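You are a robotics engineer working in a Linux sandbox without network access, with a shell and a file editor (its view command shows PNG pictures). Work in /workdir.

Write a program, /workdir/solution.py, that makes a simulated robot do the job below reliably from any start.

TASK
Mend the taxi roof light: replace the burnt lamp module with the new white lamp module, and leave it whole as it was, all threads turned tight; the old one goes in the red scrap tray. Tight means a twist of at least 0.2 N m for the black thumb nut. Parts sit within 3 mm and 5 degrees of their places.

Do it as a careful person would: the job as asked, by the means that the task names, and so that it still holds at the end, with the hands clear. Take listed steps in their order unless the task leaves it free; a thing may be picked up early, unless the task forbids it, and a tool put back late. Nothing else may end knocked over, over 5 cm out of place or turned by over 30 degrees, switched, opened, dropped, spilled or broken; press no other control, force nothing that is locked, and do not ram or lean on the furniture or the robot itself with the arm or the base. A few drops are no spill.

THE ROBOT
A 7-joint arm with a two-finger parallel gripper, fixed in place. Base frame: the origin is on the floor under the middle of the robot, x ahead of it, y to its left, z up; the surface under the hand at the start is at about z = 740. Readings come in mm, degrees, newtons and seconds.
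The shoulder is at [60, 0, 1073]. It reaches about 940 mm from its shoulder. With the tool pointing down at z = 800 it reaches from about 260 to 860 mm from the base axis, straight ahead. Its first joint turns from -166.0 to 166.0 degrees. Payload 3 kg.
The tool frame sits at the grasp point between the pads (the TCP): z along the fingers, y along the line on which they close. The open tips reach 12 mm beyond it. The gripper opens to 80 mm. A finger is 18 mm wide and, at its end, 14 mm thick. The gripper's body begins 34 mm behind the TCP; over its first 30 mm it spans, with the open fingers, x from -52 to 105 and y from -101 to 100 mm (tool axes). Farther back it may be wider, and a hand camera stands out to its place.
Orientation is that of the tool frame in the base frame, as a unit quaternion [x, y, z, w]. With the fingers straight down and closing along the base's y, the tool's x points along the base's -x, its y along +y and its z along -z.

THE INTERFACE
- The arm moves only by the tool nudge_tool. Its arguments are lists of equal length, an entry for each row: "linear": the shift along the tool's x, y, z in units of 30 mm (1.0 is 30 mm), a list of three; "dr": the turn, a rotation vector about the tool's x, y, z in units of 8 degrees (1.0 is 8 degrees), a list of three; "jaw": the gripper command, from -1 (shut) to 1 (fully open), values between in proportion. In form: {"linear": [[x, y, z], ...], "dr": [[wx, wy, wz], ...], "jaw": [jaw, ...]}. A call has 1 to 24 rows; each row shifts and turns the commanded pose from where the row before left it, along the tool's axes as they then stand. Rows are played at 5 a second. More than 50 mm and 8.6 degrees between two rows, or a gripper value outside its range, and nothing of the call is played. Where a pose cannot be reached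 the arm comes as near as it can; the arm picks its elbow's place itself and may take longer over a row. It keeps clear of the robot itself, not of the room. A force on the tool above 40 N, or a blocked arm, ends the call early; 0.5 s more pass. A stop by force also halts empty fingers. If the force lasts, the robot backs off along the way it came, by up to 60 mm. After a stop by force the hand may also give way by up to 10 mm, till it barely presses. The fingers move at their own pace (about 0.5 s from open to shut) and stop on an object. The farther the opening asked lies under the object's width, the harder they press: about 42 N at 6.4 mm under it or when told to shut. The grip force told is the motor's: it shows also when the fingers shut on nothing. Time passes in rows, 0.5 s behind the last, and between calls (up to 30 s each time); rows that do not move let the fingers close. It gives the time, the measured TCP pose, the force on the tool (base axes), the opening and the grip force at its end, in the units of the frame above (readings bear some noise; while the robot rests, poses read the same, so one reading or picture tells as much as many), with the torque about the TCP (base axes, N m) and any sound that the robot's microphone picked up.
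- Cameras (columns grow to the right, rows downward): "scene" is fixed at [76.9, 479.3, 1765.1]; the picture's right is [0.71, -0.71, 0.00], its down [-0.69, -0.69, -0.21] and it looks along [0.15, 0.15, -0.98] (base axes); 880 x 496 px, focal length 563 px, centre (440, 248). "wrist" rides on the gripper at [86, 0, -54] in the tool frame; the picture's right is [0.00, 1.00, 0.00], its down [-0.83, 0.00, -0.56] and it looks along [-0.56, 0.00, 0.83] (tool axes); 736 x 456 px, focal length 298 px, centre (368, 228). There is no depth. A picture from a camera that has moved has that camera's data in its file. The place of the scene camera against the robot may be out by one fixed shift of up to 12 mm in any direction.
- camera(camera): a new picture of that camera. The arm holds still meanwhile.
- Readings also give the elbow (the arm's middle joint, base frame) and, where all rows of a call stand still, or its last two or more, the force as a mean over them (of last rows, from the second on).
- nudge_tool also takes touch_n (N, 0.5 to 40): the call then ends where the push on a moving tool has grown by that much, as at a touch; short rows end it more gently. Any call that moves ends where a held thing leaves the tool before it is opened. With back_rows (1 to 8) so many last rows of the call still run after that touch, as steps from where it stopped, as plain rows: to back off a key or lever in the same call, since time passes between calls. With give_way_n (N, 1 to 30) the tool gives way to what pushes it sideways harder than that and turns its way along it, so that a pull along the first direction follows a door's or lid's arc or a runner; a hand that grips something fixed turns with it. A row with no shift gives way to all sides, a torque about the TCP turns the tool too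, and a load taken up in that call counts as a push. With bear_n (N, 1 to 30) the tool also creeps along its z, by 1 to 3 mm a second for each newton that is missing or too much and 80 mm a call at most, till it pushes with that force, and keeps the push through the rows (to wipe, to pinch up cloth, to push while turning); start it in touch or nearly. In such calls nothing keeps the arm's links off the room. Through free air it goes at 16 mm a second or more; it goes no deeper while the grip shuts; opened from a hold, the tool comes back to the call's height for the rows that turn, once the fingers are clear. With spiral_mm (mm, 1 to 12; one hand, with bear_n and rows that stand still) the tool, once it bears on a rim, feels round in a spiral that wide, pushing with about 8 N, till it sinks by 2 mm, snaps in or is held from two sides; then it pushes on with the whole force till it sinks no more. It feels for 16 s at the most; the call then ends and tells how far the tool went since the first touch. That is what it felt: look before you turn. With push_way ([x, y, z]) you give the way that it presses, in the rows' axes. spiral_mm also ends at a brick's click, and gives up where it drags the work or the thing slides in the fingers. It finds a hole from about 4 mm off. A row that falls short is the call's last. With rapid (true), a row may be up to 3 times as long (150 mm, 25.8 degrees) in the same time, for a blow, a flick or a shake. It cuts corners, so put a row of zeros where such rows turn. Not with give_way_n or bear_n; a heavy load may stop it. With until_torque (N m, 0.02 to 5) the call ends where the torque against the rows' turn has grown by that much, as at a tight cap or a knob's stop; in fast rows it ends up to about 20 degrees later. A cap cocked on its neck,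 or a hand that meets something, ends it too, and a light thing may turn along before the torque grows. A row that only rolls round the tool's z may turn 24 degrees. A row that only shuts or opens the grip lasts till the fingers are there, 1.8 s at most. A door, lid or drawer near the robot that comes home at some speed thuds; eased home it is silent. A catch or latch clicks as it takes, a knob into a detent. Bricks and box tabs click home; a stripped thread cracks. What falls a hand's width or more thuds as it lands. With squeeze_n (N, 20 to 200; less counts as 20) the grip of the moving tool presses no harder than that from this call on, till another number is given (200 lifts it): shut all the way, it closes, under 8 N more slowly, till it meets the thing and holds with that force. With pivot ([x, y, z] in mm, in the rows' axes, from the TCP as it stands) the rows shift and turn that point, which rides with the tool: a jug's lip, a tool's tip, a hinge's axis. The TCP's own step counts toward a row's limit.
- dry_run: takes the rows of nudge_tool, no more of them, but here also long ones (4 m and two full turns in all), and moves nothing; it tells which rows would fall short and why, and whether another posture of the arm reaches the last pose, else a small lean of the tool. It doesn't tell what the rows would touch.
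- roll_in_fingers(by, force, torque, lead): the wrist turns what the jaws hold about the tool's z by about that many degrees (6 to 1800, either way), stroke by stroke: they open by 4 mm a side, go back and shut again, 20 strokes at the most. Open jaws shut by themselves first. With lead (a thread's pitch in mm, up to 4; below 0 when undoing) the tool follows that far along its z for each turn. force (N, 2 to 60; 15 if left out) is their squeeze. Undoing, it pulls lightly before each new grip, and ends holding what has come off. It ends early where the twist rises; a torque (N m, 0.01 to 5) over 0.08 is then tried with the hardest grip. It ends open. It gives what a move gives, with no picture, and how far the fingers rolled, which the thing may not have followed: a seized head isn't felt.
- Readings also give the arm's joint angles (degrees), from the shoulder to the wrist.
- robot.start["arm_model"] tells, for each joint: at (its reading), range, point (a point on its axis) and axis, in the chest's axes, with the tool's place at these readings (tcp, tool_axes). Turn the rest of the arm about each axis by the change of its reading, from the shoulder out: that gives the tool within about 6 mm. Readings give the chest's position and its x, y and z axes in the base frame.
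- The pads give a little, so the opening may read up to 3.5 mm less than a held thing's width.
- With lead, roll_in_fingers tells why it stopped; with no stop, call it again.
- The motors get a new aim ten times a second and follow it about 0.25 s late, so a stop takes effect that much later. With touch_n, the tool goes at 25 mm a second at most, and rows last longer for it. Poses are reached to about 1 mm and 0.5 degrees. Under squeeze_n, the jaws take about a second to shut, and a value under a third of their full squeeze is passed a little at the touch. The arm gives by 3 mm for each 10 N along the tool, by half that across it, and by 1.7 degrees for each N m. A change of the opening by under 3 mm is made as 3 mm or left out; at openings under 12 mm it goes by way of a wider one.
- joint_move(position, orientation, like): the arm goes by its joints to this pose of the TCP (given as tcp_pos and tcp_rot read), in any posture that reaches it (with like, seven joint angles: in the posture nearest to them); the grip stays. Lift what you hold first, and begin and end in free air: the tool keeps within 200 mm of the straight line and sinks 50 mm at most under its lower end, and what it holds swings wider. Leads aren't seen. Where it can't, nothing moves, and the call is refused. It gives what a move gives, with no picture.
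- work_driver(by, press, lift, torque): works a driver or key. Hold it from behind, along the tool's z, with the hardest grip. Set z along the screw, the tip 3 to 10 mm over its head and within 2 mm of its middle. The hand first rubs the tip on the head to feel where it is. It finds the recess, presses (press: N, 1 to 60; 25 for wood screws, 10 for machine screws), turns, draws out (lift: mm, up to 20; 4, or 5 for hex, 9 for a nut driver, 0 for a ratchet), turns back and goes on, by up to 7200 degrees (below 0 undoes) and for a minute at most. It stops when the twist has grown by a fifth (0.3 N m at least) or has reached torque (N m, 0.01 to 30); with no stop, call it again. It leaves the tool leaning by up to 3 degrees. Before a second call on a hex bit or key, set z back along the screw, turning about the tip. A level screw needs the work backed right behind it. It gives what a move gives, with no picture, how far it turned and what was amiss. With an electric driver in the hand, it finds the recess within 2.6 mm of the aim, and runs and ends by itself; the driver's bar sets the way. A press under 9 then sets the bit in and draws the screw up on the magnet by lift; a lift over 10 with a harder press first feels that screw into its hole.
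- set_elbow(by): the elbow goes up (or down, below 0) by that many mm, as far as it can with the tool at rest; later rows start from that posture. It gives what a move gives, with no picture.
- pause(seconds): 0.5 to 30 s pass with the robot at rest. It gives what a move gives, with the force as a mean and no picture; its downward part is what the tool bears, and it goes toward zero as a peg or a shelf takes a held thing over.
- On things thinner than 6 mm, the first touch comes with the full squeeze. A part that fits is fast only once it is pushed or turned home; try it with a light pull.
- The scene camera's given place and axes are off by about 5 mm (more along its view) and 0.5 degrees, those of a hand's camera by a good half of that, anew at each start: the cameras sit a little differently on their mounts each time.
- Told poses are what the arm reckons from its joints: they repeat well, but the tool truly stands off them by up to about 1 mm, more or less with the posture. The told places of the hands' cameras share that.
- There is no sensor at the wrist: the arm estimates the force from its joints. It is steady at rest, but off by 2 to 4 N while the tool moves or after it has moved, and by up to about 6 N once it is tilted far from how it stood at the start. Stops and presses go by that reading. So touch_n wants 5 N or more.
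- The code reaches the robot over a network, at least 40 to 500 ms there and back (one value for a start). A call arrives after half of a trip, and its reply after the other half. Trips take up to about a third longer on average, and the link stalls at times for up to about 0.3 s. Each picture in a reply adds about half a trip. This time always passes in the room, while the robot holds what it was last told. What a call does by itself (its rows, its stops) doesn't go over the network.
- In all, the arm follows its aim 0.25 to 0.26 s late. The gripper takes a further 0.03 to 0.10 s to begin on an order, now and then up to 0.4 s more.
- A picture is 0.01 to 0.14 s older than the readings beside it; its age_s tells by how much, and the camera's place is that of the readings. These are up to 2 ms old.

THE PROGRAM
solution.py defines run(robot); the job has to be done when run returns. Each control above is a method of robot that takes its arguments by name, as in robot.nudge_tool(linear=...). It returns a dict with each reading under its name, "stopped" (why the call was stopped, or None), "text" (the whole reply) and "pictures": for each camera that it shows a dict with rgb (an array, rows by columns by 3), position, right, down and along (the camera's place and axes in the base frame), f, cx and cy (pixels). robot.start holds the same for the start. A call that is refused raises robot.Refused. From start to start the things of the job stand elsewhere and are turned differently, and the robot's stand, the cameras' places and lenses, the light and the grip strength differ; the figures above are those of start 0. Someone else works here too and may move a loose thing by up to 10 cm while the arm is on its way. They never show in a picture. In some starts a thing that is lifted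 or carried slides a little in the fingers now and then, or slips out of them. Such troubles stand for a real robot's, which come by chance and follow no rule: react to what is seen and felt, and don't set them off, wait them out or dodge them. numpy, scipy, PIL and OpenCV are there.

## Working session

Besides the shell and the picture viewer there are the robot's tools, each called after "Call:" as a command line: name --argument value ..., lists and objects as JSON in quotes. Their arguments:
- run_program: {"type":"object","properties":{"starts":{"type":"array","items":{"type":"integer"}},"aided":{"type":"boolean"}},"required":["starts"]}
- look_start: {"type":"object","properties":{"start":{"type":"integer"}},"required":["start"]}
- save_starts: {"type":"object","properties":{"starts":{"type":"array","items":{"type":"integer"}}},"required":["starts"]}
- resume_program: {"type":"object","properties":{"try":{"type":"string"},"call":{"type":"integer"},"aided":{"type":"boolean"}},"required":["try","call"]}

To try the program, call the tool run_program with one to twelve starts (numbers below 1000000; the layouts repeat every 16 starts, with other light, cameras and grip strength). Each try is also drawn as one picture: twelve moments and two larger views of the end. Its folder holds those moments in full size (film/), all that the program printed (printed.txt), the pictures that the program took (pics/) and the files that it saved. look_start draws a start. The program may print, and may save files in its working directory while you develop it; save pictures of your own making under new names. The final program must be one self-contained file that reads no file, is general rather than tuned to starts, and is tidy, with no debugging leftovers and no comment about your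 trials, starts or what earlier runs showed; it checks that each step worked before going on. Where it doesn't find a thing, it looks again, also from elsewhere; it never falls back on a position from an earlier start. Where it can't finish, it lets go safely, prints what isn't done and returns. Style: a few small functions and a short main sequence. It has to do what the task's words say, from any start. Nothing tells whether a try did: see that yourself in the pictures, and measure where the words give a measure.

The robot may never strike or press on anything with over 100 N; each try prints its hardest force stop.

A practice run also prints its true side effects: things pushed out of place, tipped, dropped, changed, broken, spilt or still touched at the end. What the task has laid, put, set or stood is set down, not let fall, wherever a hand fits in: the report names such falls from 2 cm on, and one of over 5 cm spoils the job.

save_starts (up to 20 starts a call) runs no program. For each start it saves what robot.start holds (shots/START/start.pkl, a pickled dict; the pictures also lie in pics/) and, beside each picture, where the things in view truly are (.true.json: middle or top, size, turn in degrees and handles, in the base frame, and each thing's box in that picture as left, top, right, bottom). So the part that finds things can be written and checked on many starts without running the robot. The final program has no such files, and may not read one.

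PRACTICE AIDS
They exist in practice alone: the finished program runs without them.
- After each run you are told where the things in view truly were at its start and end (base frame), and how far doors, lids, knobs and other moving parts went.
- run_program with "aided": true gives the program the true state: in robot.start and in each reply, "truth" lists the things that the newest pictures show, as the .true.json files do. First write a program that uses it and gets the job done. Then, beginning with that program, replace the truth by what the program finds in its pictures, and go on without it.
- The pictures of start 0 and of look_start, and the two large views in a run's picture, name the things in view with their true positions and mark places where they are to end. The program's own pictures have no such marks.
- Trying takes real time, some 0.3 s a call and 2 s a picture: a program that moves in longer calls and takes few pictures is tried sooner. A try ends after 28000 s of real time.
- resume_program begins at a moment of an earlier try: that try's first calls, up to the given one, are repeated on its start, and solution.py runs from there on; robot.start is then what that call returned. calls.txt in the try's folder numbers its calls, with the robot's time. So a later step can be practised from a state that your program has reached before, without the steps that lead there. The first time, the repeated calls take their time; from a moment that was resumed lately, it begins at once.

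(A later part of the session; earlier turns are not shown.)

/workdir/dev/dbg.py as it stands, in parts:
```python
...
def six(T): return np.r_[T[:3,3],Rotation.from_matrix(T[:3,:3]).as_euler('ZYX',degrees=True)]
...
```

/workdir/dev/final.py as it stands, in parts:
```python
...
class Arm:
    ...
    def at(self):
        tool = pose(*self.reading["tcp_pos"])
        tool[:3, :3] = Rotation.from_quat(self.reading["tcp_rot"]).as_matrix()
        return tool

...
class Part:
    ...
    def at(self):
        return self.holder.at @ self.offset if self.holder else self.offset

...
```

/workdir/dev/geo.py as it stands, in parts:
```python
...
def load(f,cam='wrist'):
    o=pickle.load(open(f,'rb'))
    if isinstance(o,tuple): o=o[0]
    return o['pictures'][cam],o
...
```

```bash
cd /workdir/runs; awk '/scrap_burnt/{f=1} f' 018_start53/log.txt | cut -c1-220  | head -90; grep -A3 calibrate 018_start53/log.txt | cut -c1-200
```

```text
 220  481.1  scrap_burnt
 220  481.1   measure scrap tray -117.27
 223  486.1     fit scrap tray 0.74 d [ 1.24 -2.43  0.    0.34  0.    0.  ] v [223] truth-est [ 1.5 -0.8 -0.5] -0.1 tilt 0
 223  486.1     fit scrap tray 0.40 d [-4.81  2.95  0.    0.26  0.    0.  ] v [223] truth-est [15.6 -8.  -0.5] 0.0 tilt 0
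 223  486.1     fit scrap tray 0.39 d [7.16 2.97 0.   0.27 0.   0.  ] v [223] truth-est [15.6 -8.  -0.5] -0.0 tilt 0
 223  486.1     fit scrap tray 0.69 d [13.23 -2.95  0.    0.43  0.    0.  ] v [223] truth-est [ 1.1 -0.6 -0.5] -0.2 tilt 0
 223  486.1     fit scrap tray 0.74 d [7.23 7.87 0.   0.34 0.   0.  ] v [223] truth-est [ 1.4 -0.8 -0.5] -0.1 tilt 0
 223  486.1     fit scrap tray 0.72 d [-4.76  5.63  0.    0.3   0.    0.  ] v [223] truth-est [-0.6  0.3 -0.5] -0.0 tilt 0
 223  486.1     fit scrap tray 0.70 d [-1.19 -2.49  0.    0.26  0.    0.  ] v [223] truth-est [-2.9 -9.3 -0.5] 0.0 tilt 0
 223  486.1   measure light's base
 229  493.6     fit light's base 0.91 d [ 0.35  0.17  0.   -0.02  0.    0.  ] v [227, 229] truth-est [-0.3 -1.3  9. ] -0.4 tilt 0
 233  497.2   confirm light's base
 233  497.2    fit light's base 1.00 d [ 0.08 -0.33  0.77 -0.05  0.    0.  ] v [233] truth-est [-0.2 -1.   8.2] -0.4 tilt 0
 237  501.9   shut burnt module 17.50
 238  502.9    = shut  [318.1, 612.2, 770.1] F [-1.3, -2.3, 1.2] w 17.1 36.1 cpu0
 238  502.9   lift burnt module
 239  504.5      * nudge_tool {'heard': 'pop'} [317.9, 612.7, 795.7] F [-0.9, -0.1, 0.0] w 17.1
 239  504.5    = lift  [317.9, 612.7, 795.7] F [-0.9, -0.1, 0.0] w 17.1 36.0 cpu0
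 243  512.2   confirm scrap tray
 243  512.2    fit scrap tray 0.84 d [-0.23 -1.14  1.63  0.02  0.    0.  ] v [243] truth-est [ 0.6 -0.1 -2.1] -0.1 tilt 0
 243  512.2   check_hold burnt module 
 243  512.2     fit burnt module 0.95 d [-0.94  0.22  1.25 -0.01  0.19  0.  ] v [243] truth-est [ 0.3 -0.2 -0.5] 0.1 tilt 0
 243  512.2    = check_hold True [469.9, 330.7, 804.8] F [-0.6, 0.5, 0.8] w 17.1 36.2 cpu0
 243  512.2   lower burnt module [ 470.48  330.81  744.   -116.93    0.      0.  ]
 248  518.6    = lower 0.95 [470.2, 330.6, 759.8] F [0.2, 1.0, 5.2] w 17.1 36.3 cpu0
 248  518.6   release burnt module [ 470.48  330.81  744.   -116.93    0.      0.  ] scrap tray
 250  521.6  fit_new
 250  521.6   measure new module -33.79
 254  526.5     fit new module 1.00 d [ 0.77 -3.84  0.    0.32  0.    0.  ] v [254] truth-est [ 1.1 -1.5 -0.5] 0.5 tilt 0
 254  526.5   pick new module
 254  526.5    measure new module -33.47
 256  527.5      fit new module 1.00 d [-0.22  0.12  0.   -0.04  0.    0.  ] v [256] truth-est [ 1.  -1.2 -0.5] 0.5 tilt 0
 260  532.0    confirm new module
 260  532.0     fit new module 1.00 d [ 0.05 -0.26  0.52  0.02  0.    0.  ] v [260] truth-est [ 0.9 -1.5 -1.1] 0.5 tilt 0
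 266  538.3    shut new module 17.50
 267  539.3     = shut  [64.2, 597.0, 758.3] F [-0.4, -0.7, 0.1] w 17.1 35.7 cpu0
 267  539.3    lift new module
 268  540.9     = lift  [63.7, 596.6, 783.5] F [-0.7, -0.1, -0.9] w 17.1 36.5 cpu0
 268  540.9   park new module
 268  540.9    free_spot new module  [0. 0. 0. 0. 0. 0.]
 268  540.9     = free_spot [ 60.  585.  740.  -33.5   0.    0. ] [63.7, 596.6, 783.5] F [-0.7, -0.1, -0.9] w 17.1 36.5 cpu0
 271  542.5    check_hold new module 
 271  542.5      fit new module 1.00 d [ 0.07  0.82  0.91 -0.23  0.1   0.  ] v [271] truth-est [ 0.6 -1.2 -0.8] -0.4 tilt 0
 271  542.5     = check_hold True [59.1, 586.3, 778.6] F [-0.8, 0.3, 0.7] w 17.1 36.0 cpu0
 271  542.5    lower new module [ 60.  585.  740.  -33.5   0.    0. ]
 276  547.8     = lower 0.81 [58.7, 585.8, 758.2] F [-1.1, 1.3, 6.0] w 17.1 35.8 cpu0
 276  547.8    release new module [ 60.  585.  740.  -33.5   0.    0. ] 
 278  550.8   measure light's base
 283  556.6     fit light's base 0.98 d [-0.39  0.15  0.   -0.06  0.    0.  ] v [281, 283] truth-est [-0.  -0.6  9. ] -0.4 tilt 0
 283  556.6   pick new module
 283  556.6    measure new module -33.50
 286  561.0      fit new module 0.99 d [-0.24  0.49  0.   -0.1   0.    0.  ] v [286] truth-est [ 0.9 -0.5 -0.5] -0.4 tilt 0
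 289  563.8    confirm new module
 289  563.8     fit new module 1.00 d [ 0.26 -0.15  0.58  0.09  0.    0.  ] v [289] truth-est [ 0.8 -0.3 -1.1] -0.5 tilt 0
 295  570.0    shut new module 17.50
 296  571.0     = shut  [59.7, 585.3, 756.3] F [-1.0, 0.2, 1.2] w 17.1 35.6 cpu0
 296  571.0    lift new module
 297  572.6     = lift  [59.8, 585.1, 781.8] F [-1.0, -0.1, -0.3] w 17.1 36.6 cpu0
 297  572.6   insert new module
 301  579.6    confirm light's base
 301  579.6     fit light's base 0.93 d [ 0.12 -0.27  0.91  0.02  0.    0.  ] v [301] truth-est [ 0.  -0.4  8.1] -0.4 tilt 0
 301  579.6    check_hold new module 
 301  579.6      fit new module 1.00 d [-0.06  0.01  0.5   0.13 -0.07  0.  ] v [301] truth-est [ 0.2 -0.9 -0.7] -0.3 tilt 0
 301  579.6     = check_hold True [317.5, 612.6, 800.0] F [-0.9, 0.4, 0.8] w 17.1 36.2 cpu0
 301  579.6    lower new module [317.98 612.36 754.91 -29.63   0.     0.  ] 5.00
 306  585.0       * nudge_tool {'stopped': 'stopped in row 5: the force on the tool passed its limit at 40 N (the readings are from after the stop); the commanded pose is now the measured one'} [317.6, 611.4, 775.7] F [-
 306  585.0     = lower 4.99 [317.6, 611.4, 775.7] F [-1.4, -1.4, 0.4] w 17.1 35.8 cpu0
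 308  586.1    confirm light's base
 308  586.1     fit light's base 0.92 d [-0.22  0.26  0.05 -0.01  0.    0.  ] v [308] truth-est [ 0.1 -0.7  8. ] -0.4 tilt 0
 308  586.1    check_hold new module 
 308  586.1      fit new module 1.00 d [-0.22  0.14  0.2   0.05 -0.09  0.  ] v [308] truth-est [ 0.  -1.3 -0.6] 0.5 tilt 1
 308  586.1     = check_hold True [317.9, 611.8, 800.7] F [-0.4, -0.8, 0.3] w 17.1 36.1 cpu0
 308  586.1    lower new module [317.91 612.69 754.97 -29.64   0.     0.  ] 5.00
 313  592.3       * nudge_tool {'stopped': "stopped in row 8: the force on the tool changed by as much as was asked; the commanded pose now lies on the row's line, as far along as the tool got"} [318.5, 612.5, 775.6] F [
 313  592.3     = lower 5.03 [318.5, 612.5, 775.6] F [-1.6, -1.0, 0.3] w 17.1 35.7 cpu0
 313  592.3    lower new module [318.31 613.39 754.97 -29.64   0.     0.  ] 5.00
 318  597.8       * nudge_tool {'stopped': "stopped in row 8: the force on the tool changed by as much as was asked; the commanded pose now lies on the row's line, as far along as the tool got"} [318.7, 613.1, 776.1] F [
 318  597.8     = lower 5.53 [318.7, 613.1, 776.1] F [0.0, -0.3, 3.7] w 17.1 36.1 cpu0
 318  597.8    lower new module [317.22 613.09 754.97 -29.64   0.     0.  ] 5.00
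 323  603.3       * nudge_tool {'stopped': "stopped in row 8: the force on the tool changed by as much as was asked; the commanded pose now lies on the row's line, as far along as the tool got"} [317.1, 613.1, 775.8] F [
 323  603.3     = lower 5.23 [317.1, 613.1, 775.8] F [-0.9, -0.1, 3.6] w 17.1 35.8 cpu0
 323  603.3    lower new module [317.52 612.   754.97 -29.64   0.     0.  ] 5.00
 328  608.9       * nudge_tool {'stopped': "stopped in row 8: the force on the tool changed by as much as was asked; the commanded pose now lies on the row's line, as far along as the tool got"} [317.8, 611.7, 775.9] F [
 328  608.9     = lower 5.33 [317.8, 611.7, 775.9] F [0.1, 0.9, 2.4] w 17.1 36.5 cpu0
 328  608.9    lower new module [318.61 612.3  754.97 -29.64   0.     0.  ] 5.00
 333  614.9       * nudge_tool {'stopped': 'stopped in row 8: the force on the tool passed its limit at 40 N (the readings are from after the stop); the commanded pose is now the measured one'} [319.3, 612.2, 775.6] F [-
 333  614.9     = lower 5.03 [319.3, 612.2, 775.6] F [-0.7, -0.2, 2.1] w 17.1 36.2 cpu0
 335  615.9    confirm light's base
 335  615.9     fit light's base 0.95 d [ 0.05  0.31  0.02 -0.04  0.    0.  ] v [335] truth-est [-0.1 -0.9  8. ] -0.3 tilt 0
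 335  615.9    check_hold new module 
  10   10.4   calibrate
  25   31.6     fit light's base 0.94 d [2.23 2.5  0.   0.12 0.   0.  ] v [13, 16, 18, 20, 23, 25] truth-est [-0.1 -1.1  9. ] -0.4 tilt 0
  25   31.6  bring_light_near
  25   31.6   working_place
```

```bash
cd /workdir/runs; awk '/fit_new/{f=1} f' 018_start53/log.txt | grep "= lower\|fit new module\|passed its" | cut -c1-130 | awk '{ $1=""; $2=""; print}' | sed -n '10,75p'; for s in 018_start*; do echo $s $(awk '/insert new/{f=1} /press_home/{f=0} f' $s/log.txt | grep -c "= lower") hood $(awk '/insert hood/{f=1} /release/{f=0} f' $s/log.txt | grep -c "= lower") nuts $(awk '/insert thumb/{f=1} /release/{f=0} f' $s/log.txt | grep -c "= lower") tw $(grep -c twist $s/log.txt); done; ls 018_start53/pics | head -3; ls 018_start53
```

```text
  = lower 4.99 [317.6, 611.4, 775.7] F [-1.4, -1.4, 0.4] w 17.1 35.8 cpu0
  fit new module 1.00 d [-0.22 0.14 0.2 0.05 -0.09 0. ] v [308] truth-est [ 0. -1.3 -0.6] 0.5 tilt 1
  = lower 5.03 [318.5, 612.5, 775.6] F [-1.6, -1.0, 0.3] w 17.1 35.7 cpu0
  = lower 5.53 [318.7, 613.1, 776.1] F [0.0, -0.3, 3.7] w 17.1 36.1 cpu0
  = lower 5.23 [317.1, 613.1, 775.8] F [-0.9, -0.1, 3.6] w 17.1 35.8 cpu0
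  = lower 5.33 [317.8, 611.7, 775.9] F [0.1, 0.9, 2.4] w 17.1 36.5 cpu0
  * nudge_tool {'stopped': 'stopped in row 8: the force on the tool passed its limit at 40 N (the readings are fro
  = lower 5.03 [319.3, 612.2, 775.6] F [-0.7, -0.2, 2.1] w 17.1 36.2 cpu0
  fit new module 0.71 d [-0.15 0.11 1.59 -0. 5.56 0. ] v [335] truth-est [-0.2 -0.8 -2.1] 0.5 tilt 1
  fit new module 0.99 d [ 0.33 0.07 2.8 0.11 -0.52 0. ] v [335] truth-est [ 0.1 -0.9 -0.3] 0.4 tilt 1
  = lower 4.92 [319.4, 612.7, 775.7] F [-1.4, -0.4, 2.3] w 17.1 35.9 cpu0
  = lower 4.92 [318.7, 614.4, 775.7] F [-0.1, -0.2, 1.3] w 17.1 35.7 cpu0
  = lower 5.12 [317.0, 614.1, 775.9] F [-1.3, -0.1, 2.5] w 17.1 35.7 cpu0
  = lower 4.62 [316.4, 614.4, 775.4] F [-1.2, -0.8, 1.7] w 17.1 36.4 cpu0
  = lower 5.12 [315.9, 612.4, 775.9] F [-1.2, -0.5, 3.8] w 17.1 35.9 cpu0
  = lower 5.02 [317.0, 610.8, 775.8] F [-0.8, 1.3, 1.5] w 17.1 35.9 cpu0
  = lower 5.22 [318.2, 610.4, 776.0] F [-1.2, -0.2, 2.9] w 17.1 36.1 cpu0
  = lower 4.92 [319.9, 611.6, 775.7] F [-0.2, -0.8, 0.9] w 17.1 36.1 cpu0
  fit new module 1.00 d [-0.26 -0.07 0.58 0.05 0.39 -0. ] v [380] truth-est [ 0.2 -1.1 -0.3] -0.3 tilt 0
  = lower 0.88 [210.6, 359.6, 756.1] F [-2.0, -1.5, 8.7] w 17.1 36.1 cpu0
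  fit new module 1.00 d [ 0.79 0.62 0. -0.11 0. 0. ] v [389] truth-est [ 0. -1.1 -0.5] -0.3 tilt 0
  fit new module 0.99 d [ 0.28 -0.6 0. -0.08 0. 0. ] v [397] truth-est [ 0.1 -0.5 -0.5] -0.2 tilt 0
  fit new module 1.00 d [ 0.01 0.01 -0.11 0.08 0. 0. ] v [400] truth-est [ 0.1 -0.5 -0.4] -0.3 tilt 0
  fit new module 0.77 d [ 0.36 -0.11 2.11 -0.07 5.22 0. ] v [412] truth-est [-0.4 0.1 -1.8] -0.1 tilt 0
  fit new module 1.00 d [ 0.57 -0.17 3.34 -0.01 -0. 0. ] v [412] truth-est [ 0. -0.1 -0.1] -0.2 tilt 0
  = lower 5.00 [317.9, 612.2, 775.0] F [-1.0, -0.1, 0.9] w 17.1 36.5 cpu0
  fit new module 0.76 d [-0.36 -0.01 1.23 -0.09 5.01 -0. ] v [419] truth-est [ 0.2 -0.6 -1.8] 0.0 tilt 0
  fit new module 1.00 d [-0.19 -0.12 2.45 0.07 -0.06 0. ] v [419] truth-est [ 0.7 -0.8 -0. ] -0.2 tilt 0
  = lower 5.00 [317.7, 612.0, 775.5] F [-1.9, 0.1, 2.4] w 17.1 36.1 cpu0
  = lower 4.60 [318.9, 612.2, 775.1] F [0.4, -0.5, 2.0] w 17.1 36.4 cpu0
  = lower 4.30 [317.6, 612.5, 774.8] F [-0.9, 0.5, 1.3] w 17.1 36.8 cpu0
  = lower 4.60 [317.5, 611.5, 775.1] F [-1.7, 0.5, 3.4] w 17.1 36.0 cpu0
  = lower 4.80 [319.1, 611.8, 775.3] F [0.3, 1.2, 1.8] w 17.1 35.7 cpu0
  fit new module 0.75 d [-0.33 -0.33 1.43 -0.01 3.65 -0. ] v [446] truth-est [ 0.7 -0.5 -0.9] -0.4 tilt 1
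  fit new module 1.00 d [-0.08 -0.37 3.11 0.06 -0.25 0. ] v [446] truth-est [ 0.9 -0.6 0.4] -0.4 tilt 1
  = lower 4.58 [320.5, 613.0, 775.1] F [-1.5, -0.1, 0.9] w 17.1 36.1 cpu0
  = lower 4.58 [318.7, 613.2, 775.1] F [-0.7, 0.3, 1.3] w 17.1 35.8 cpu0
  = lower 4.38 [316.6, 613.8, 774.9] F [-0.4, 0.8, 2.6] w 17.1 36.0 cpu0
  = lower 4.58 [317.3, 613.5, 775.1] F [-1.3, -0.2, 2.0] w 17.1 36.5 cpu0
  = lower 4.48 [316.3, 612.6, 775.0] F [-0.4, -1.4, 1.0] w 17.1 35.7 cpu0
  = lower 4.08 [317.9, 611.6, 774.6] F [-0.8, 0.9, 11.6] w 17.1 35.9 cpu0
  = lower 4.38 [319.0, 611.1, 774.9] F [-0.1, -0.2, 1.1] w 17.1 35.9 cpu0
  = lower 4.38 [319.9, 611.6, 774.9] F [0.4, 0.4, 3.1] w 17.1 36.1 cpu0
  fit new module 0.99 d [-0.01 0.6 0.24 -0.03 -0.19 0. ] v [491] truth-est [ 0.1 -0.4 0.5] -0.3 tilt 1
  = lower 0.25 [209.8, 358.9, 756.5] F [-0.6, 1.1, 1.4] w 17.1 36.4 cpu0
  fit new module 1.00 d [ 0.32 -0.72 0. 0.15 0. 0. ] v [500] truth-est [ 0.1 -0.2 -0.5] -0.2 tilt 0
  fit new module 0.99 d [-0.04 0.11 0. 0.01 0. 0. ] v [508] truth-est [ 0.1 -0.3 -0.5] -0.2 tilt 0
  fit new module 0.99 d [-0.25 -0.06 -0.36 0.05 0. 0. ] v [511] truth-est [ 0.3 -0.4 -0.2] -0.3 tilt 0
  fit new module 0.76 d [-1.34 0.05 1.28 -0. 3.85 0. ] v [523] truth-est [ 0.4 -0.7 -0.8] -0.1 tilt 0
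  fit new module 1.00 d [-1.09 0.07 3.1 -0.05 -0.01 -0. ] v [523] truth-est [ 0.6 -0.9 0.3] -0.1 tilt 0
  = lower 5.10 [319.1, 611.8, 775.0] F [-1.6, -1.5, 2.0] w 17.1 35.8 cpu0
  fit new module 0.99 d [ 0.4 0.29 0.14 -0.05 -0.08 0. ] v [530] truth-est [ 0.7 -0.3 0.7] -0.1 tilt 0
  = lower 5.39 [318.8, 612.0, 775.2] F [0.9, 0.2, 2.8] w 17.1 36.1 cpu0
  = lower 5.49 [318.6, 612.5, 775.3] F [-1.1, -1.1, 4.4] w 17.1 35.8 cpu0
  = lower 5.19 [318.0, 612.1, 775.0] F [-0.8, 0.2, 2.7] w 17.1 35.7 cpu0
  = lower 5.39 [318.1, 611.2, 775.2] F [0.9, -0.6, 2.3] w 17.1 36.0 cpu0
  = lower 5.59 [319.2, 610.7, 775.4] F [-1.7, -1.4, 9.4] w 17.1 35.6 cpu0
  fit new module 0.73 d [-0.84 -0.81 1. 0.03 3.3 0. ] v [557] truth-est [ 0.9 -0.5 -0.6] -0.4 tilt 0
  fit new module 1.00 d [-0.58 -0.77 2.94 -0.09 -0.2 -0. ] v [557] truth-est [ 1. -0.6 0.5] -0.3 tilt 0
  = lower 5.47 [320.0, 612.1, 775.2] F [-0.3, -0.6, 2.2] w 17.1 36.1 cpu0
  = lower 5.37 [319.2, 613.0, 775.1] F [-1.6, 0.5, 0.9] w 17.1 35.6 cpu0
  = lower 5.37 [318.7, 613.4, 775.1] F [-1.3, -0.2, 3.3] w 17.1 35.8 cpu0
  = lower 5.87 [317.4, 612.4, 775.6] F [-0.4, -0.2, 5.0] w 17.1 35.6 cpu0
  = lower 5.47 [317.8, 611.0, 775.2] F [-0.7, -0.2, 2.8] w 17.1 35.7 cpu0
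  = lower 5.57 [318.3, 609.8, 775.3] F [-0.1, -0.4, 1.7] w 17.1 36.3 cpu0
  = lower 5.67 [319.9, 610.0, 775.4] F [-0.5, 1.0, 0.3] w 17.1 36.5 cpu0
018_start35 1 hood 1 nuts 2 tw 120
018_start38 5 hood 1 nuts 2 tw 9
018_start40 1 hood 1 nuts 2 tw 9
018_start41 1 hood 1 nuts 2 tw 14
018_start43 1 hood 1 nuts 2 tw 11
018_start47 2 hood 1 nuts 2 tw 14
018_start48 0 hood 0 nuts 0 tw 0
018_start49 3 hood 1 nuts 3 tw 8
018_start50 1 hood 1 nuts 2 tw 14
018_start52 2 hood 1 nuts 2 tw 12
018_start53 75 hood 0 nuts 0 tw 0
018_start58 1 hood 1 nuts 2 tw 8
000_scene.json
000_scene.png
000_wrist.json
calls.txt
film
film.png
log.txt
pics
printed.txt
solution.py
views.pkl
```

```bash
cd /workdir/dev; cat vt.py; cat go.sh; cat ed.py; grep -l spiral ../runs/*/calls.txt | head
```

```text
import sys,pickle,glob,time
np.set_printoptions(precision=2,suppress=True,linewidth=200)
def draw(view,items,size=(480,360),pad=12):
    P=[]
    for part,at in items:
        _,pts,n,e,f,_=match_edges(view,part,{p:(p.shape,a) for p,a in items},2); px=view.project(pts); P.append((px,f&(np.linalg.norm(px-e,axis=1)<1)))
    allp=np.vstack([p[0] for p in P])
    if len(allp)==0: allp=np.array([[0,0],[736,456]])
    lo=allp.min(0)-pad; hi=allp.max(0)+pad; s=min(size[0]/(hi-lo)[0],size[1]/(hi-lo)[1]); o=np.array(size)/2-s*(lo+hi)/2
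    im=cv2.warpAffine(view.image[:,:,::-1].clip(0,255).astype(np.uint8),np.array([[s,0,o[0]],[0,s,o[1]]]),size,flags=cv2.INTER_CUBIC)
    for px,ok in P:
        for p,k in zip(px*s+o,ok): cv2.circle(im,(int(p[0]*8),int(p[1]*8)),8,(0,255,0) if k else (255,0,255),-1,cv2.LINE_AA,3)
    return im
def sheet(ims,cols,f='/workdir/dev/m.png'):
    ims=list(ims)
    while len(ims)%cols: ims.append(ims[0]*0)
    cv2.imwrite(f,np.vstack([np.hstack(ims[k:k+cols]) for k in range(0,len(ims),cols)]))
def six(T): return np.r_[T[:3,3],Rotation.from_matrix(T[:3,:3]).as_euler('ZYX',degrees=True)]
def data(s):
    D=pickle.load(open(glob.glob(f'/workdir/runs/01[12]_start{s}/D.pkl')[0],'rb'))
    return D,{t['name']:t for d in D for t in d['truth'] if 'centre' in t}
import json
from PIL import Image
class FakeRobot:
    start={'tcp_pos':[0,0,1000],'tcp_rot':[0,1,0,0],'gripper_width':80}
class Run:
    def __init__(s,n,st):
        s.dir=f'/workdir/runs/{n:03d}_start{st}'; s.V,s.F=pickle.load(open(s.dir+'/views.pkl','rb'))
        s.files=sorted((f for f in glob.glob(s.dir+'/pics/*.png') if not f.split('/')[-1].startswith('000')),key=lambda f:int(f.split('/')[-1].split('_')[0]))
        s.b=Bench(FakeRobot)
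    def picture(s,k):
        f=s.files[s.V[k]['pic']-1]; j=json.load(open(f[:-3]+'json')); j['rgb']=np.array(Image.open(f).convert('RGB')); return j
    def view(s,k,mount=None):
        d=s.V[k]; b=s.b; sc={}; nuts=list(b.nuts)
        for n,at in d['screens']:
            if n in (-1,1): sc[n]=FINGERS[n],at
            else:
                p=nuts.pop(0) if n=='thumb nut' else next(p for p in (b.base,b.hood,b.new,b.old,b.tray) if p.name==n); sc[p]=p.shape,at; p.put(at)
        v=View(s.picture(k),np.eye(4),sc); v.camera=d['cam'] if mount is None else v.told@mount; v.k=k; v.tool=d['tool']; v.truth=d['truth']; return v
    def part(s,name): return next(p for p in (s.b.base,s.b.hood,s.b.new,s.b.old,s.b.tray,*s.b.nuts) if p.name==name)
import os
def mount_of(R):
    f=R.dir+'/M.npy'
    if not os.path.exists(f):
        ks=R.F[1][3]+R.F[2][3]; b=R.b; views=[R.view(k,np.eye(4)) for k in ks]; at=views[0].screens[b.base][1]; b.base.put(at)
        for p in b.light[1:]: p.put(b.seat(p),b.base)
        fit(b.base,at,views,LYING,(24,16,10,6,4,3,2,2),b.light[1:],(3,3,4,.4,.4,.4)); np.save(f,relative(views[0].told,views[0].camera))
    return np.load(f)
cd /workdir/dev; cat p1.py p3.py p4.py p5.py p6.py vt.py $1 > run_$1; shift_f=$1; shift; python3 run_$shift_f "$@"; rm run_$shift_f
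import re
def sub(f,a,b):
    f='/workdir/dev/'+f+'.py'; s=open(f).read(); assert s.count(a)==1,(s.count(a),a); open(f,'w').write(s.replace(a,b))
def fn(f,name,new):
    """replace a def/class (any indentation) by new text; empty text removes it"""
    f='/workdir/dev/'+f+'.py'; L=open(f).read().split('\n')
    i=[k for k,l in enumerate(L) if re.match(r'\s*(def|class) '+name+r'\b',l)]; assert len(i)==1,(name,i); i=i[0]
    ind=len(L[i])-len(L[i].lstrip()); j=i+1
    while j<len(L) and (not L[j].strip() or len(L[j])-len(L[j].lstrip())>ind): j+=1
    if new.strip():
        while not L[j-1].strip(): j-=1
    open(f,'w').write('\n'.join(L[:i]+(new.strip('\n').split('\n') if new.strip() else [])+L[j:]))
```

```bash
cd /workdir/runs; grep "release hood" 018_start53/log.txt; cd ../dev; cat > b1.py <<'E'
import glob
for d in sorted(glob.glob('/workdir/runs/01[478]_start*')):
    try: V,F=pickle.load(open(d+'/views.pkl','rb'))
    except Exception as e: continue
    last={}
    for k,v in V.items():
        for t in v['truth']:
            n={'yellow taxi hood':'hood','red scrap tray':'scrap tray','black thumb nut':'thumb nut','roof light base':"light's base"}.get(t['name'])
            if not n: continue
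            c=[np.linalg.norm(at[:2,3]-t['centre'][:2]) for nm,at in v['screens'] if nm==n]
            if c and min(c)>15 and k>26:
                if k-last.get(n,-99)>40: print(d[-11:],k,n,t['centre'],round(min(c)))
                last[n]=k
E
sh go.sh b1.py
```

```text
 213  472.2    release hood [255.   495.   740.   -29.67   0.     0.  ] 
/014_start1 27 scrap tray [567.0, 582.0, 757.0] 17
014_start13 29 scrap tray [533.0, 576.0, 757.0] 16
014_start13 118 scrap tray [533.0, 576.0, 757.0] 16
014_start13 169 scrap tray [533.0, 576.0, 757.0] 16
/014_start3 668 light's base [295.0, 689.0, 756.0] 19
/014_start3 668 hood [295.0, 689.0, 789.0] 19
/014_start3 668 thumb nut [302.0, 827.0, 767.0] 19
017_start46 57 scrap tray [505.0, 545.0, 757.0] 16
017_start46 118 scrap tray [505.0, 545.0, 757.0] 16
017_start46 173 scrap tray [505.0, 545.0, 757.0] 16
017_start46 187 thumb nut [390.0, 541.0, 748.0] 17
017_start47 344 hood [779.0, 220.0, 764.0] 92
017_start48 334 hood [352.0, 620.0, 764.0] 122
018_start38 29 scrap tray [527.0, 387.0, 757.0] 15
018_start38 125 scrap tray [527.0, 387.0, 757.0] 15
018_start38 174 scrap tray [527.0, 387.0, 757.0] 15
018_start43 37 scrap tray [405.0, 460.0, 757.0] 23
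018_start43 86 scrap tray [405.0, 460.0, 757.0] 23
018_start43 151 scrap tray [405.0, 460.0, 757.0] 23
018_start43 165 thumb nut [253.0, 421.0, 748.0] 18
018_start43 460 thumb nut [253.0, 421.0, 748.0] 18
018_start48 209 hood [280.0, 619.0, 764.0] 16
018_start48 274 scrap tray [519.0, 570.0, 757.0] 31
018_start53 254 hood [304.0, 532.0, 775.0] 61
018_start53 380 hood [305.0, 533.0, 775.0] 63
018_start53 491 hood [307.0, 536.0, 775.0] 66
018_start53 602 hood [311.0, 542.0, 775.0] 73
018_start53 713 hood [311.0, 542.0, 775.0] 73
018_start53 824 hood [311.0, 543.0, 775.0] 74
```

View /workdir/runs/018_start53/film.png

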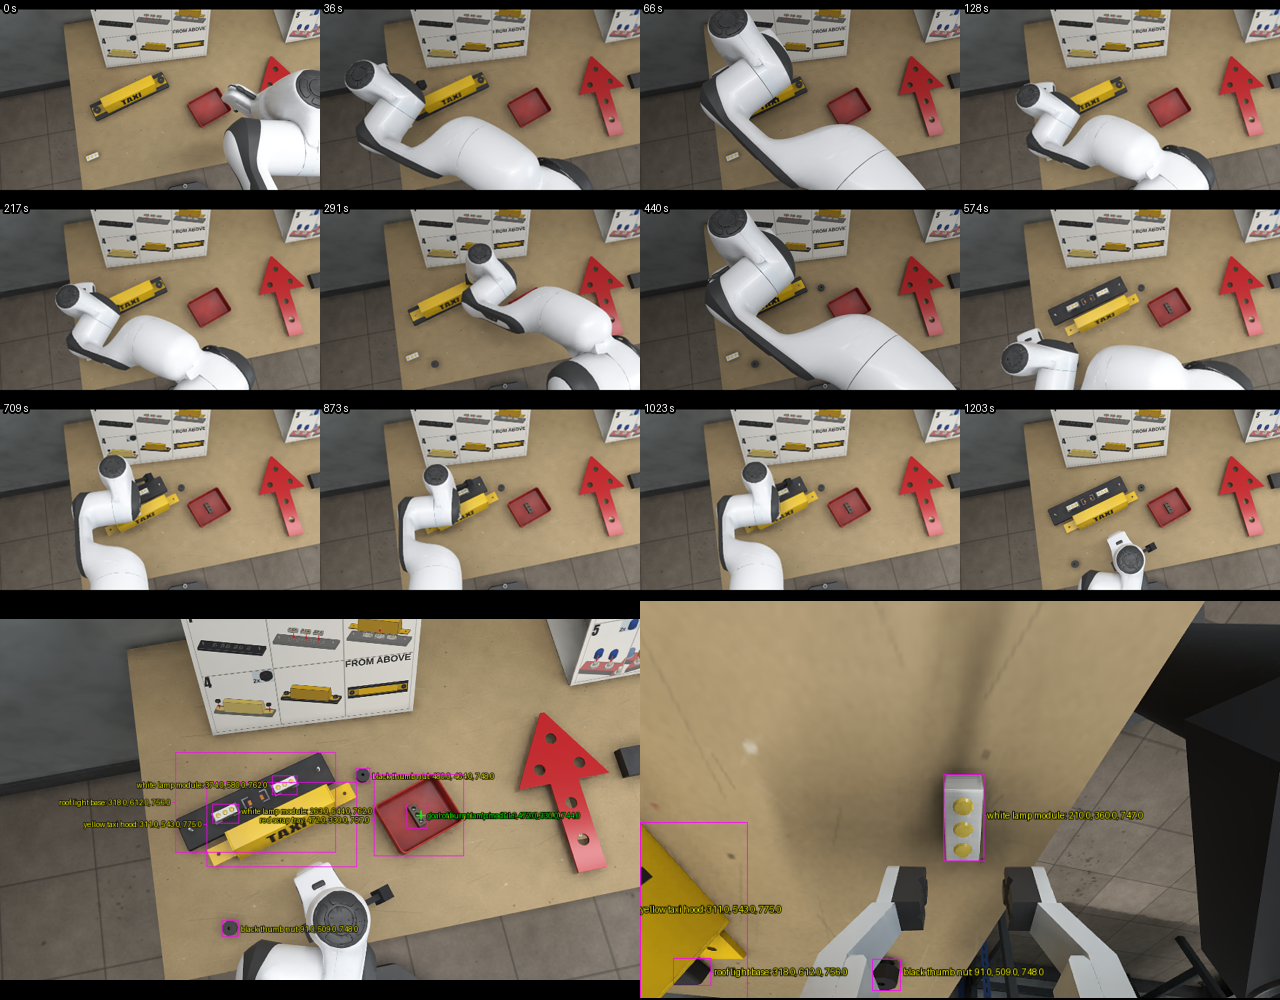

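```bash
cd /workdir/dev; cat > b1.py <<'E'
def show(r,s,name,a,b):
    V,F=pickle.load(open(f'/workdir/runs/{r:03d}_start{s}/views.pkl','rb'))
    print(r,s,name)
    for k,v in V.items():
        if a<=k<=b: print('  ',k,v['kind'],six(v['tool']).round(),[(t['centre'],t['yaw']) for t in v['truth'] if name in t['name']])
show(18,53,'hood',205,290); show(18,48,'tray',180,290); show(18,43,'nut',110,180)
E
sh go.sh b1.py; grep -n "release thumb\|release hood" ../runs/018_start43/log.txt
```

```text
18 53 hood
   208 wrist [254. 495. 811. -30.  -0. 180.] [([255.0, 494.0, 795.0], -30.0)]
   218 wrist [180. 692. 890. -30.   0. 180.] [([256.0, 494.0, 775.0], -30.0)]
   220 wrist [414. 558. 890. -30.   0. 180.] [([256.0, 494.0, 775.0], -30.0)]
   223 wrist [ 469.  331.  850. -117.   -0.  180.] [([256.0, 494.0, 775.0], -30.0)]
   227 wrist [ 179.  691.  890.  -30.   -0. -180.] [([256.0, 494.0, 775.0], -30.0)]
   229 wrist [ 414.  558.  890.  -30.    0. -180.] [([256.0, 494.0, 775.0], -30.0)]
   233 wrist [ 318.  613.  805.  -30.    0. -180.] [([256.0, 494.0, 775.0], -30.0)]
   243 wrist [ 470.  331.  805. -117.    0. -180.] [([256.0, 494.0, 775.0], -30.0)]
   254 wrist [  63.  593.  825.  -34.    0. -180.] [([304.0, 532.0, 775.0], -29.0)]
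   256 wrist [ 66. 597. 826. -33.  -0. 180.] [([304.0, 532.0, 775.0], -29.0)]
   260 wrist [  65.  597.  794.  -34.  -10. -180.] [([304.0, 532.0, 775.0], -29.0)]
   271 wrist [  59.  586.  779.  -34.  -10. -180.] [([304.0, 532.0, 775.0], -29.0)]
   281 wrist [178. 692. 890. -30.  -0. 180.] [([304.0, 532.0, 775.0], -29.0)]
   283 wrist [415. 558. 890. -30.  -0. 180.] [([304.0, 532.0, 775.0], -29.0)]
   286 wrist [  60.  585.  826.  -34.   -0. -180.] [([304.0, 532.0, 775.0], -29.0)]
   289 wrist [ 58. 585. 792. -34.   0. 180.] [([304.0, 532.0, 775.0], -29.0)]
18 48 tray
   183 wrist [ 202.  613. 1053. -103.   -0. -180.] [([488.0, 562.0, 757.0], -37.0)]
   184 scene [ 202.  613. 1053. -103.   -0. -180.] [([488.0, 562.0, 757.0], -37.0)]
   187 wrist [ 187.  772.  889.  -85.    1. -180.] []
   189 wrist [ 213.  504.  892.  -84.    0. -180.] [([488.0, 562.0, 757.0], -37.0)]
   193 wrist [ 203.  614.  840.  -85.    0. -180.] []
   209 wrist [ 265.  615.  979. -173.    0.  180.] [([488.0, 562.0, 757.0], -37.0)]
   211 wrist [ 265.  615.  980.  -63.   -0. -180.] [([488.0, 562.0, 757.0], -37.0)]
   213 wrist [ 265.  615.  980.   47.    0. -180.] [([488.0, 562.0, 757.0], -37.0)]
   216 wrist [ 246.  615.  941. -172.    0.  180.] [([488.0, 562.0, 757.0], -37.0)]
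   218 wrist [246. 616. 939. -62.  -0. 180.] [([488.0, 562.0, 757.0], -37.0)]
   220 wrist [ 247.  615.  939.   48.    0. -180.] [([488.0, 562.0, 757.0], -37.0)]
   224 wrist [283. 620. 820. -84.   0. 172.] []
   237 wrist [ 247.  615.  981. -172.   -0. -180.] [([488.0, 562.0, 757.0], -37.0)]
   239 wrist [ 246.  616.  980.  -62.    0. -180.] [([488.0, 562.0, 757.0], -37.0)]
   241 wrist [246. 615. 979.  48.  -0. 180.] [([488.0, 562.0, 757.0], -37.0)]
   244 wrist [ 247.  616.  940. -172.   -0.  180.] [([488.0, 562.0, 757.0], -37.0)]
   246 wrist [247. 615. 940. -61.  -0. 180.] [([488.0, 562.0, 757.0], -37.0)]
   248 wrist [ 246.  616.  940.   48.   -0. -180.] [([488.0, 562.0, 757.0], -37.0)]
   252 wrist [283. 619. 820. -84.  -0. 170.] []
   274 wrist [400. 453. 979. 168.  -0. 180.] [([519.0, 570.0, 757.0], -35.0)]
   276 wrist [399. 453. 980. -81.  -0. 180.] [([519.0, 570.0, 757.0], -35.0)]
   278 wrist [ 400.  452.  979.   28.   -0. -180.] [([519.0, 570.0, 757.0], -35.0)]
   281 wrist [383. 441. 941. 169.   0. 180.] [([519.0, 570.0, 757.0], -35.0)]
   283 wrist [381. 442. 940. -81.  -0. 180.] [([519.0, 570.0, 757.0], -35.0)]
   285 wrist [382. 441. 940.  29.   0. 180.] [([519.0, 570.0, 757.0], -35.0)]
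   289 wrist [416. 458. 819. -63.   0. 172.] [([519.0, 570.0, 757.0], -35.0)]
18 43 nut
   151 wrist [254. 420. 777. -31.   0. 180.] [([105.0, 751.0, 748.0], -7.0), ([254.0, 420.0, 768.0], 75.0)]
   161 wrist [ 104.  575. 1052.  -94.   -0. -180.] [([105.0, 751.0, 748.0], -7.0), ([253.0, 421.0, 748.0], 73.0)]
   162 scene [ 104.  575. 1052.  -94.   -0. -180.] [([105.0, 751.0, 748.0], -7.0), ([253.0, 421.0, 748.0], 73.0)]
   165 wrist [   1.  695.  890.  -50.   -0. -180.] [([105.0, 751.0, 748.0], -7.0), ([253.0, 421.0, 748.0], 73.0)]
   167 wrist [174. 490. 890. -50.   0. 180.] [([105.0, 751.0, 748.0], -7.0), ([253.0, 421.0, 748.0], 73.0)]
   171 wrist [104. 573. 841. -50.   0. 180.] [([105.0, 751.0, 748.0], -7.0), ([253.0, 421.0, 748.0], 73.0)]
57:  91  254.1    release thumb nut [105.   750.   740.   -61.75   0.     0.  ] 
90: 156  457.8    release thumb nut [255.   420.   740.   -31.89   0.     0.  ] 
109: 188  508.1    release hood [270.   645.   740.   -29.91   0.     0.  ] 
217: 314  694.0   release hood [104.17 572.37 754.   -49.85   0.     0.  ] light's base
255: 344  737.6   release thumb nut [ 15.27 677.8  765.   -49.89   0.     0.  ] light's base
314: 485 1020.7   release thumb nut [193.33 467.15 765.   -49.79   0.     0.  ] light's base
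```

```bash
cd /workdir/runs; for s in 38 41 43 47 49 50 52; do echo $s $(grep "= shut" 018_start$s/log.txt | tail -1 | sed 's/.* w //'); grep "twist\|= tighten" 018_start$s/log.txt | sed 's/.*twist//; s/.*= tighten/   ==/; s/ 2\([4-8]\.\)/ \1/g; s/0\././g' | cut -c1-100| sed 's/F \[.*//'; done; grep -h heard 018*/log.txt | sed "s/.*'heard': //; s/}.*//" | sort | uniq -c
```

```text
38 46.0 44.2 cpu0
 .11 .23 .3 .34 .43 .37 .46 .51 .6 .62 | 6.0 6.0 6.0 6.0 6.0 6.0 6.0 6.0 6.0 6.0 |
 .39 .51 .45 .3 .22 .19 .01 -.07 -.01 .43 | 6.0 6.0 6.4 6.8 6.8 6.8 6.8 6.4 6.0 6.0 |
 .24 .51 .59 .4 .39 .26 .1 .06 -.05 .19 | 6.0 6.0 6.4 6.8 6.8 7.2 6.8 6.4 6.4 6.0 |
 .14 .45 .65 .57 .47 .42 .24 .13 .02 .19 | 6.0 6.0 6.4 6.4 6.8 7.2 6.8 6.8 6.4 6.0 |
   == True [82.7, 579.2, 78.7] 
 -.02 .16 .19 .16 .26 .33 .41 .48 .58 .44 | 6.4 6.4 6.4 6.4 6.4 6.4 6.4 6.4 6.4 6.8 |
 .57 .57 .46 .38 .1 .15 .07 .1 .49 .62 | 6.4 6.4 6.8 6.8 6.8 6.8 6.4 6.0 6.0 6.4 |
 .55 .49 .48 .35 .33 .16 .05 -.07 .25 .56 | 6.0 6.4 6.8 6.8 6.8 6.8 6.4 6.0 6.0 6.0 |
 .45 .72 .51 .39 .29 .19 .2 -.01 .12 .38 | 6.0 6.4 6.4 6.8 6.8 6.8 6.8 6.4 6.0 6.0 |
 .34 .7 .41 .42 .2 .13 .03 -.03 -.03 .2 | 6.0 6.0 6.4 6.8 6.8 6.8 6.8 6.4 6.0 6.0 |
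   == True [357.0, 60.8, 78.8] 
41 45.9 42.2 cpu0
 .02 -.05 -.02 .08 .08 .01 .04 .01 -.03 .01 | 6.4 6.4 6.4 6.4 6.4 6.4 6.4 6.4 6.4 6.4 |
 .08 -.05 .06 .05 -.04 .0 .1 .03 -.02 .1 | 5.8 5.8 5.8 5.8 5.8 5.8 5.8 5.8 5.8 5.8 |
 -.06 -.03 -.04 .02 .05 .06 -.04 .01 .05 .0 | 6.4 6.1 6.1 6.1 6.1 6.1 6.1 6.1 6.1 6.1 |
 -.02 .13 .16 .05 .17 .04 .07 .08 .16 .09 | 6.4 6.4 6.4 6.4 6.4 6.4 6.4 6.4 6.1 6.1 |
 -.04 .32 .26 .25 .36 .45 .3 .58 .59 .55 | 6.1 6.1 6.1 5.8 5.8 6.1 6.1 6.1 6.1 6.1 |
 .55 .44 .55 .38 .34 .26 .23 -.05 -.06 .56 | 6.1 6.1 6.7 6.7 7.0 7.0 6.7 6.4 6.1 6.1 |
 .4 .65 .46 .35 .33 .36 .22 .1 .04 .42 | 6.1 6.1 6.4 6.7 7.0 7.0 6.7 6.7 6.1 6.1 |
 .15 .47 .55 .49 .3 .28 .17 .18 .23 .14 | 6.1 6.1 6.4 6.7 7.0 7.0 7.0 6.7 6.4 6.1 |
   == True [37.7, 694.1, 781.0] 
 .06 .12 .11 .04 -.03 .12 .0 -.04 .14 -.09 | 6.1 6.1 6.1 6.1 6.1 6.1 6.1 6.1 6.1 6.1 |
 .05 -.09 -.01 -.06 .17 .02 .2 .12 .05 .11 | 6.4 6.4 6.4 6.4 6.4 6.1 6.1 6.1 6.1 6.1 |
 .13 .29 .31 .35 .4 .31 .56 .52 .64 .71 | 6.1 6.1 6.1 5.8 5.8 6.1 6.1 6.1 6.1 6.1 |
 .57 .55 .44 .47 .32 .25 .24 -.01 .24 .36 | 6.1 6.4 6.7 7.0 7.0 7.0 6.7 6.4 6.1 6.1 |
 .44 .7 .63 .56 .31 .38 .26 .14 -.02 .49 | 6.1 6.1 6.7 6.7 7.0 7.0 6.7 6.4 6.1 6.1 |
 .24 .45 .38 .36 .34 .23 .24 .08 .13 .35 | 5.8 5.8 6.1 6.4 6.7 6.7 6.7 6.4 5.8 5.8 |
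   == True [365.5, 417.8, 781.2] 
43 26.2 43.0 cpu0
 .2 .03 -.17 .06 .09 .17 .02 .22 .09 .07 | 5.8 5.8 5.8 5.8 5.8 5.8 5.8 5.8 5.8 5.8 |
 .18 .18 .24 .31 .33 .48 .17 .39 .68 .67 | 5.8 5.8 5.8 5.8 5.8 5.8 5.8 5.8 5.8 6.2 |
 .53 .44 .58 .43 .43 .38 .24 -.01 .09 .27 | 5.8 6.2 6.6 7.0 7.0 7.0 6.6 6.2 5.8 5.8 |
 .31 .71 .37 .6 .36 .01 .4 .0 .09 .34 | 5.8 6.2 6.2 6.6 7.0 7.0 7.0 6.6 6.2 5.8 |
 .31 .53 .61 .63 .42 .23 .33 .3 .08 .21 | 5.8 5.8 6.2 6.6 7.0 7.0 7.0 6.6 6.2 5.8 |
   == True [14.8, 678.4, 78.8] 
 -.03 .01 -.02 -.08 -.1 -.01 -.11 -.03 .02 .1 | 7.0 7.0 7.0 7.0 7.0 7.0 7.0 7.0 7.0 7.0 |
 -.02 -.04 -.17 .02 -.06 .02 .1 -.14 .01 .23 | 7.0 7.0 7.0 7.0 7.0 7.0 7.0 7.0 7.0 7.0 |
 .21 .08 .24 .16 .13 .21 .24 .52 .62 .4 | 6.6 6.6 6.6 6.2 6.2 6.2 6.6 6.6 6.6 6.6 |
 .5 .61 .45 .31 .22 .55 .18 .02 .11 .32 | 6.2 6.2 6.6 7.0 7.0 7.0 6.6 6.2 5.8 5.8 |
 .48 .68 .5 .29 .33 .19 .22 .07 .3 .53 | 5.8 6.2 6.6 7.0 7.0 7.0 6.6 6.2 5.8 5.8 |
 .42 .59 .4 .27 .5 .31 .12 -.04 .07 .42 | 5.8 6.2 6.2 6.6 7.0 7.0 7.0 6.6 6.2 5.8 |
   == True [193.1, 467.3, 781.4] 
47 26.4 44.1 cpu0
 .03 -.06 -.09 -.12 .03 .02 -.02 .08 .13 .2 | 6.4 6.4 6.4 6.4 6.1 6.1 6.1 6.1 6.1 6.1 |
 .05 .13 .13 .22 .25 .39 .51 .47 .65 .74 | 6.1 6.1 6.1 5.8 5.8 5.8 5.8 6.1 6.1 6.1 |
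 .49 .53 .59 .54 .49 .3 .3 .32 .09 .1 | 6.1 6.1 6.1 6.7 7.0 7.0 7.0 6.7 6.4 6.1 |
 -.05 .26 .64 .47 .42 .27 .22 .14 .12 .04 | 6.1 6.1 6.1 6.4 6.7 7.0 7.0 6.7 6.4 6.1 |
 .1 .15 .57 .54 .59 .46 .3 .22 .18 .15 | 6.1 6.1 6.1 6.4 6.7 7.0 7.0 7.0 6.7 6.1 |
   == True [69.3, 368.8, 78.9] 
 -.01 -.03 -.07 -.04 -.06 .02 -.04 -.05 -.06 .06 | 6.1 6.1 6.1 6.1 6.1 6.1 6.1 6.1 6.1 6.1 |
 -.11 .05 .0 .0 .0 .0 -.03 -.1 -.01 .06 | 6.1 6.1 6.1 6.1 6.1 6.1 6.1 6.1 6.1 6.1 |
 .02 -.04 -.09 .01 .02 -.07 -.19 .09 .01 .07 | 6.4 6.4 6.4 6.4 6.4 6.4 6.4 6.4 6.4 6.4 |
 -.08 -.1 -.01 -.13 .02 -.1 -.05 -.1 .04 .03 | 7.0 7.0 7.0 7.0 7.0 7.0 7.0 7.0 7.0 7.0 |
 .01 -.04 .08 .14 .17 .09 -.02 .35 .29 .32 | 7.0 7.0 7.0 7.0 7.0 7.0 7.0 7.0 7.0 7.0 |
 .34 .27 .33 .25 .03 -.03 .4 .42 .36 .63 | 7.0 7.0 7.0 6.7 6.4 6.1 6.1 6.1 6.1 6.1 |
 .41 .65 .73 .48 .37 .33 .21 .23 .11 .13 | 6.1 6.1 6.4 6.7 7.0 7.0 7.0 6.7 6.1 6.1 |
 .02 .36 .75 .48 .41 .18 .11 .1 .01 -.14 | 6.1 6.1 6.1 6.4 6.7 7.0 7.0 6.7 6.4 6.1 |
 -.02 .3 .62 .52 .39 .49 .27 .23 .01 .02 | 6.1 6.1 6.1 6.4 6.7 7.0 7.0 6.7 6.4 6.1 |
   == True [674.2, 94.1, 78.3] 
49 25.9 34.0 cpu0
 .38 .2 .22 .16 .07 .21 .4 .43 .54 .35 | 6.9 7.2 6.9 6.6 6.2 6.2 6.2 6.2 6.2 6.6 |
 .6 .53 .53 .35 .24 .31 .16 .04 .32 .51 | 6.2 6.6 6.9 7.2 7.2 6.9 6.6 6.2 6.2 6.2 |
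 .42 .63 .62 .29 .36 .25 .26 .01 .2 .31 | 6.2 6.2 6.6 6.9 7.2 6.9 6.9 6.2 6.2 6.2 |
 .4 .6 .54 .45 .34 .25 .25 .06 .07 .36 | 6.2 6.2 6.6 6.9 7.2 6.9 6.9 6.6 6.2 6.2 |
   == True [159.3, 754.7, 78.6] 
 .06 .28 .07 .39 .42 .21 .39 .66 .57 .49 | 6.2 6.2 6.2 6.2 6.2 6.2 6.2 6.2 6.2 6.6 |
 .54 .58 .38 .19 .28 .27 .06 .24 .47 .43 | 6.6 6.9 6.9 7.2 6.9 6.6 6.2 6.2 6.2 6.6 |
 .57 .46 .36 .21 .38 .21 .1 .14 .32 .56 | 6.2 6.6 6.9 7.2 6.9 6.9 6.6 6.2 6.2 6.2 |
 .58 .54 .46 .34 .3 .33 .1 .03 .36 .63 | 6.2 6.6 6.9 6.9 7.2 6.9 6.6 6.2 6.2 6.2 |
   == True [419.5, 663.2, 781.3] 
50 25.9 37.9 cpu0
 .03 -.05 -.12 -.01 -.02 .17 -.08 -.04 .03 .03 | 6.2 6.2 6.2 6.2 6.2 6.1 6.1 6.1 6.1 6.1 |
 -.03 -.03 .02 .14 .03 -.04 .15 .03 .0 -.03 | 6.7 6.7 6.7 6.7 6.7 6.7 6.7 6.7 6.7 6.7 |
 .0 .11 .16 -.07 .02 .12 .19 .28 .22 .1 | 7.0 7.0 7.0 7.0 7.0 7.0 7.0 7.0 7.0 6.9 |
 .18 .03 -.18 .29 .38 .29 .29 .5 .53 .73 | 6.9 6.6 6.2 5.9 5.9 5.9 5.9 6.1 6.1 6.2 |
 .43 .36 .51 .32 .39 .25 .14 -.14 .25 .39 | 6.1 6.4 6.7 6.9 7.0 6.9 6.7 6.2 5.9 6.1 |
 .5 .71 .44 .44 .3 .2 .07 .17 -.04 .42 | 5.9 6.2 6.6 6.9 7.0 7.0 6.9 6.6 6.1 5.9 |
 .22 .48 .28 .53 .31 .27 .24 .1 .22 .27 | 6.1 6.1 6.4 6.7 7.0 7.0 6.9 6.7 6.2 5.9 |
   == True [33.3, 665.1, 781.2] 
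 .05 .16 .1 .14 -.09 -.13 -.22 .08 .15 -.01 | 5.9 5.9 5.9 5.9 5.9 5.9 5.9 5.9 5.9 5.9 |
 .1 .12 .15 .07 .12 -.06 .15 .02 -.04 .02 | 6.4 6.4 6.4 6.4 6.4 6.4 6.2 6.2 6.2 6.2 |
 -.11 -.06 .05 .03 .06 .01 .17 .14 .11 .14 | 6.9 6.9 6.9 6.9 6.9 6.9 6.9 6.9 6.4 6.1 |
 .01 .28 .22 .37 .35 .38 .44 .48 .55 .62 | 6.2 5.9 5.9 5.9 5.9 5.9 5.9 6.1 6.1 6.4 |
 .69 .42 .53 .36 .39 .08 .32 -.03 .54 .76 | 6.2 6.6 6.9 7.0 7.0 6.9 6.4 6.1 5.9 6.2 |
 .62 .43 .39 .32 .31 .32 .08 .08 .21 .55 | 6.1 6.4 6.7 6.9 7.0 6.9 6.7 6.2 5.9 6.1 |
 .28 .48 .39 .29 .26 .19 .04 .2 .09 .57 | 5.9 6.4 6.7 6.9 7.0 7.0 6.7 6.2 5.9 6.1 |
   == True [304.6, 71.7, 781.3] 
52 45.9 32.4 cpu0
 -.18 -.13 -.21 -.13 -.03 -.12 -.14 -.21 -.21 -.14 | 6.9 6.6 6.6 6.6 6.6 6.6 6.6 6.6 6.6 6.6 |
 -.23 -.21 -.13 -.17 -.05 -.1 .01 -.24 -.39 -.08 | 6.0 6.0 6.0 6.0 6.0 6.0 6.0 6.0 6.0 6.0 |
 -.07 -.3 -.05 -.15 -.22 -.11 .02 -.22 -.02 .16 | 6.3 6.3 6.3 6.3 6.0 6.0 6.0 6.0 6.0 6.0 |
 -.09 .11 .05 .15 .16 .23 .1 .1 .64 .28 | 6.3 6.0 6.0 6.0 6.0 6.0 6.0 6.0 6.3 6.6 |
 .17 .53 .29 .27 .02 .13 -.07 -.06 .41 .56 | 6.3 6.6 6.9 7.2 7.2 6.9 6.6 6.3 6.0 6.3 |
 .28 .3 .28 .23 .13 .08 .06 -.11 -.01 .51 | 6.0 6.6 6.9 6.9 7.2 6.9 6.9 6.3 6.0 6.3 |
 .26 .36 .41 .21 .37 .01 -.07 -.13 -.02 .39 | 6.0 6.3 6.6 6.9 7.2 6.9 6.9 6.3 6.0 6.0 |
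   == True [157.7, 749.7, 78.9] 
 -.03 -.21 -.09 -.13 -.07 -.12 -.29 .0 -.18 -.06 | 6.6 6.6 6.6 6.6 6.6 6.6 6.6 6.6 6.6 6.6 |
 -.03 .12 .09 .21 .09 .34 .25 .45 .3 .3 | 6.0 6.0 6.0 6.0 6.0 6.0 6.0 6.0 6.0 6.6 |
 .33 .27 .42 .32 .25 .17 -.04 -.08 .31 .32 | 6.3 6.6 6.9 7.2 6.9 6.9 6.6 6.0 6.0 6.3 |
 .34 .4 .29 .3 .1 .1 -.3 -.09 .39 .36 | 6.3 6.6 6.9 7.2 7.2 6.9 6.6 6.3 6.0 6.3 |
 .33 .11 .1 .17 .2 .14 -.04 .03 .18 .21 | 6.0 6.3 6.9 6.9 7.2 6.9 6.9 6.3 6.0 6.0 |
   == True [361.6, 564.2, 781.6] 
     11 'pop'
     10 'snap'
```

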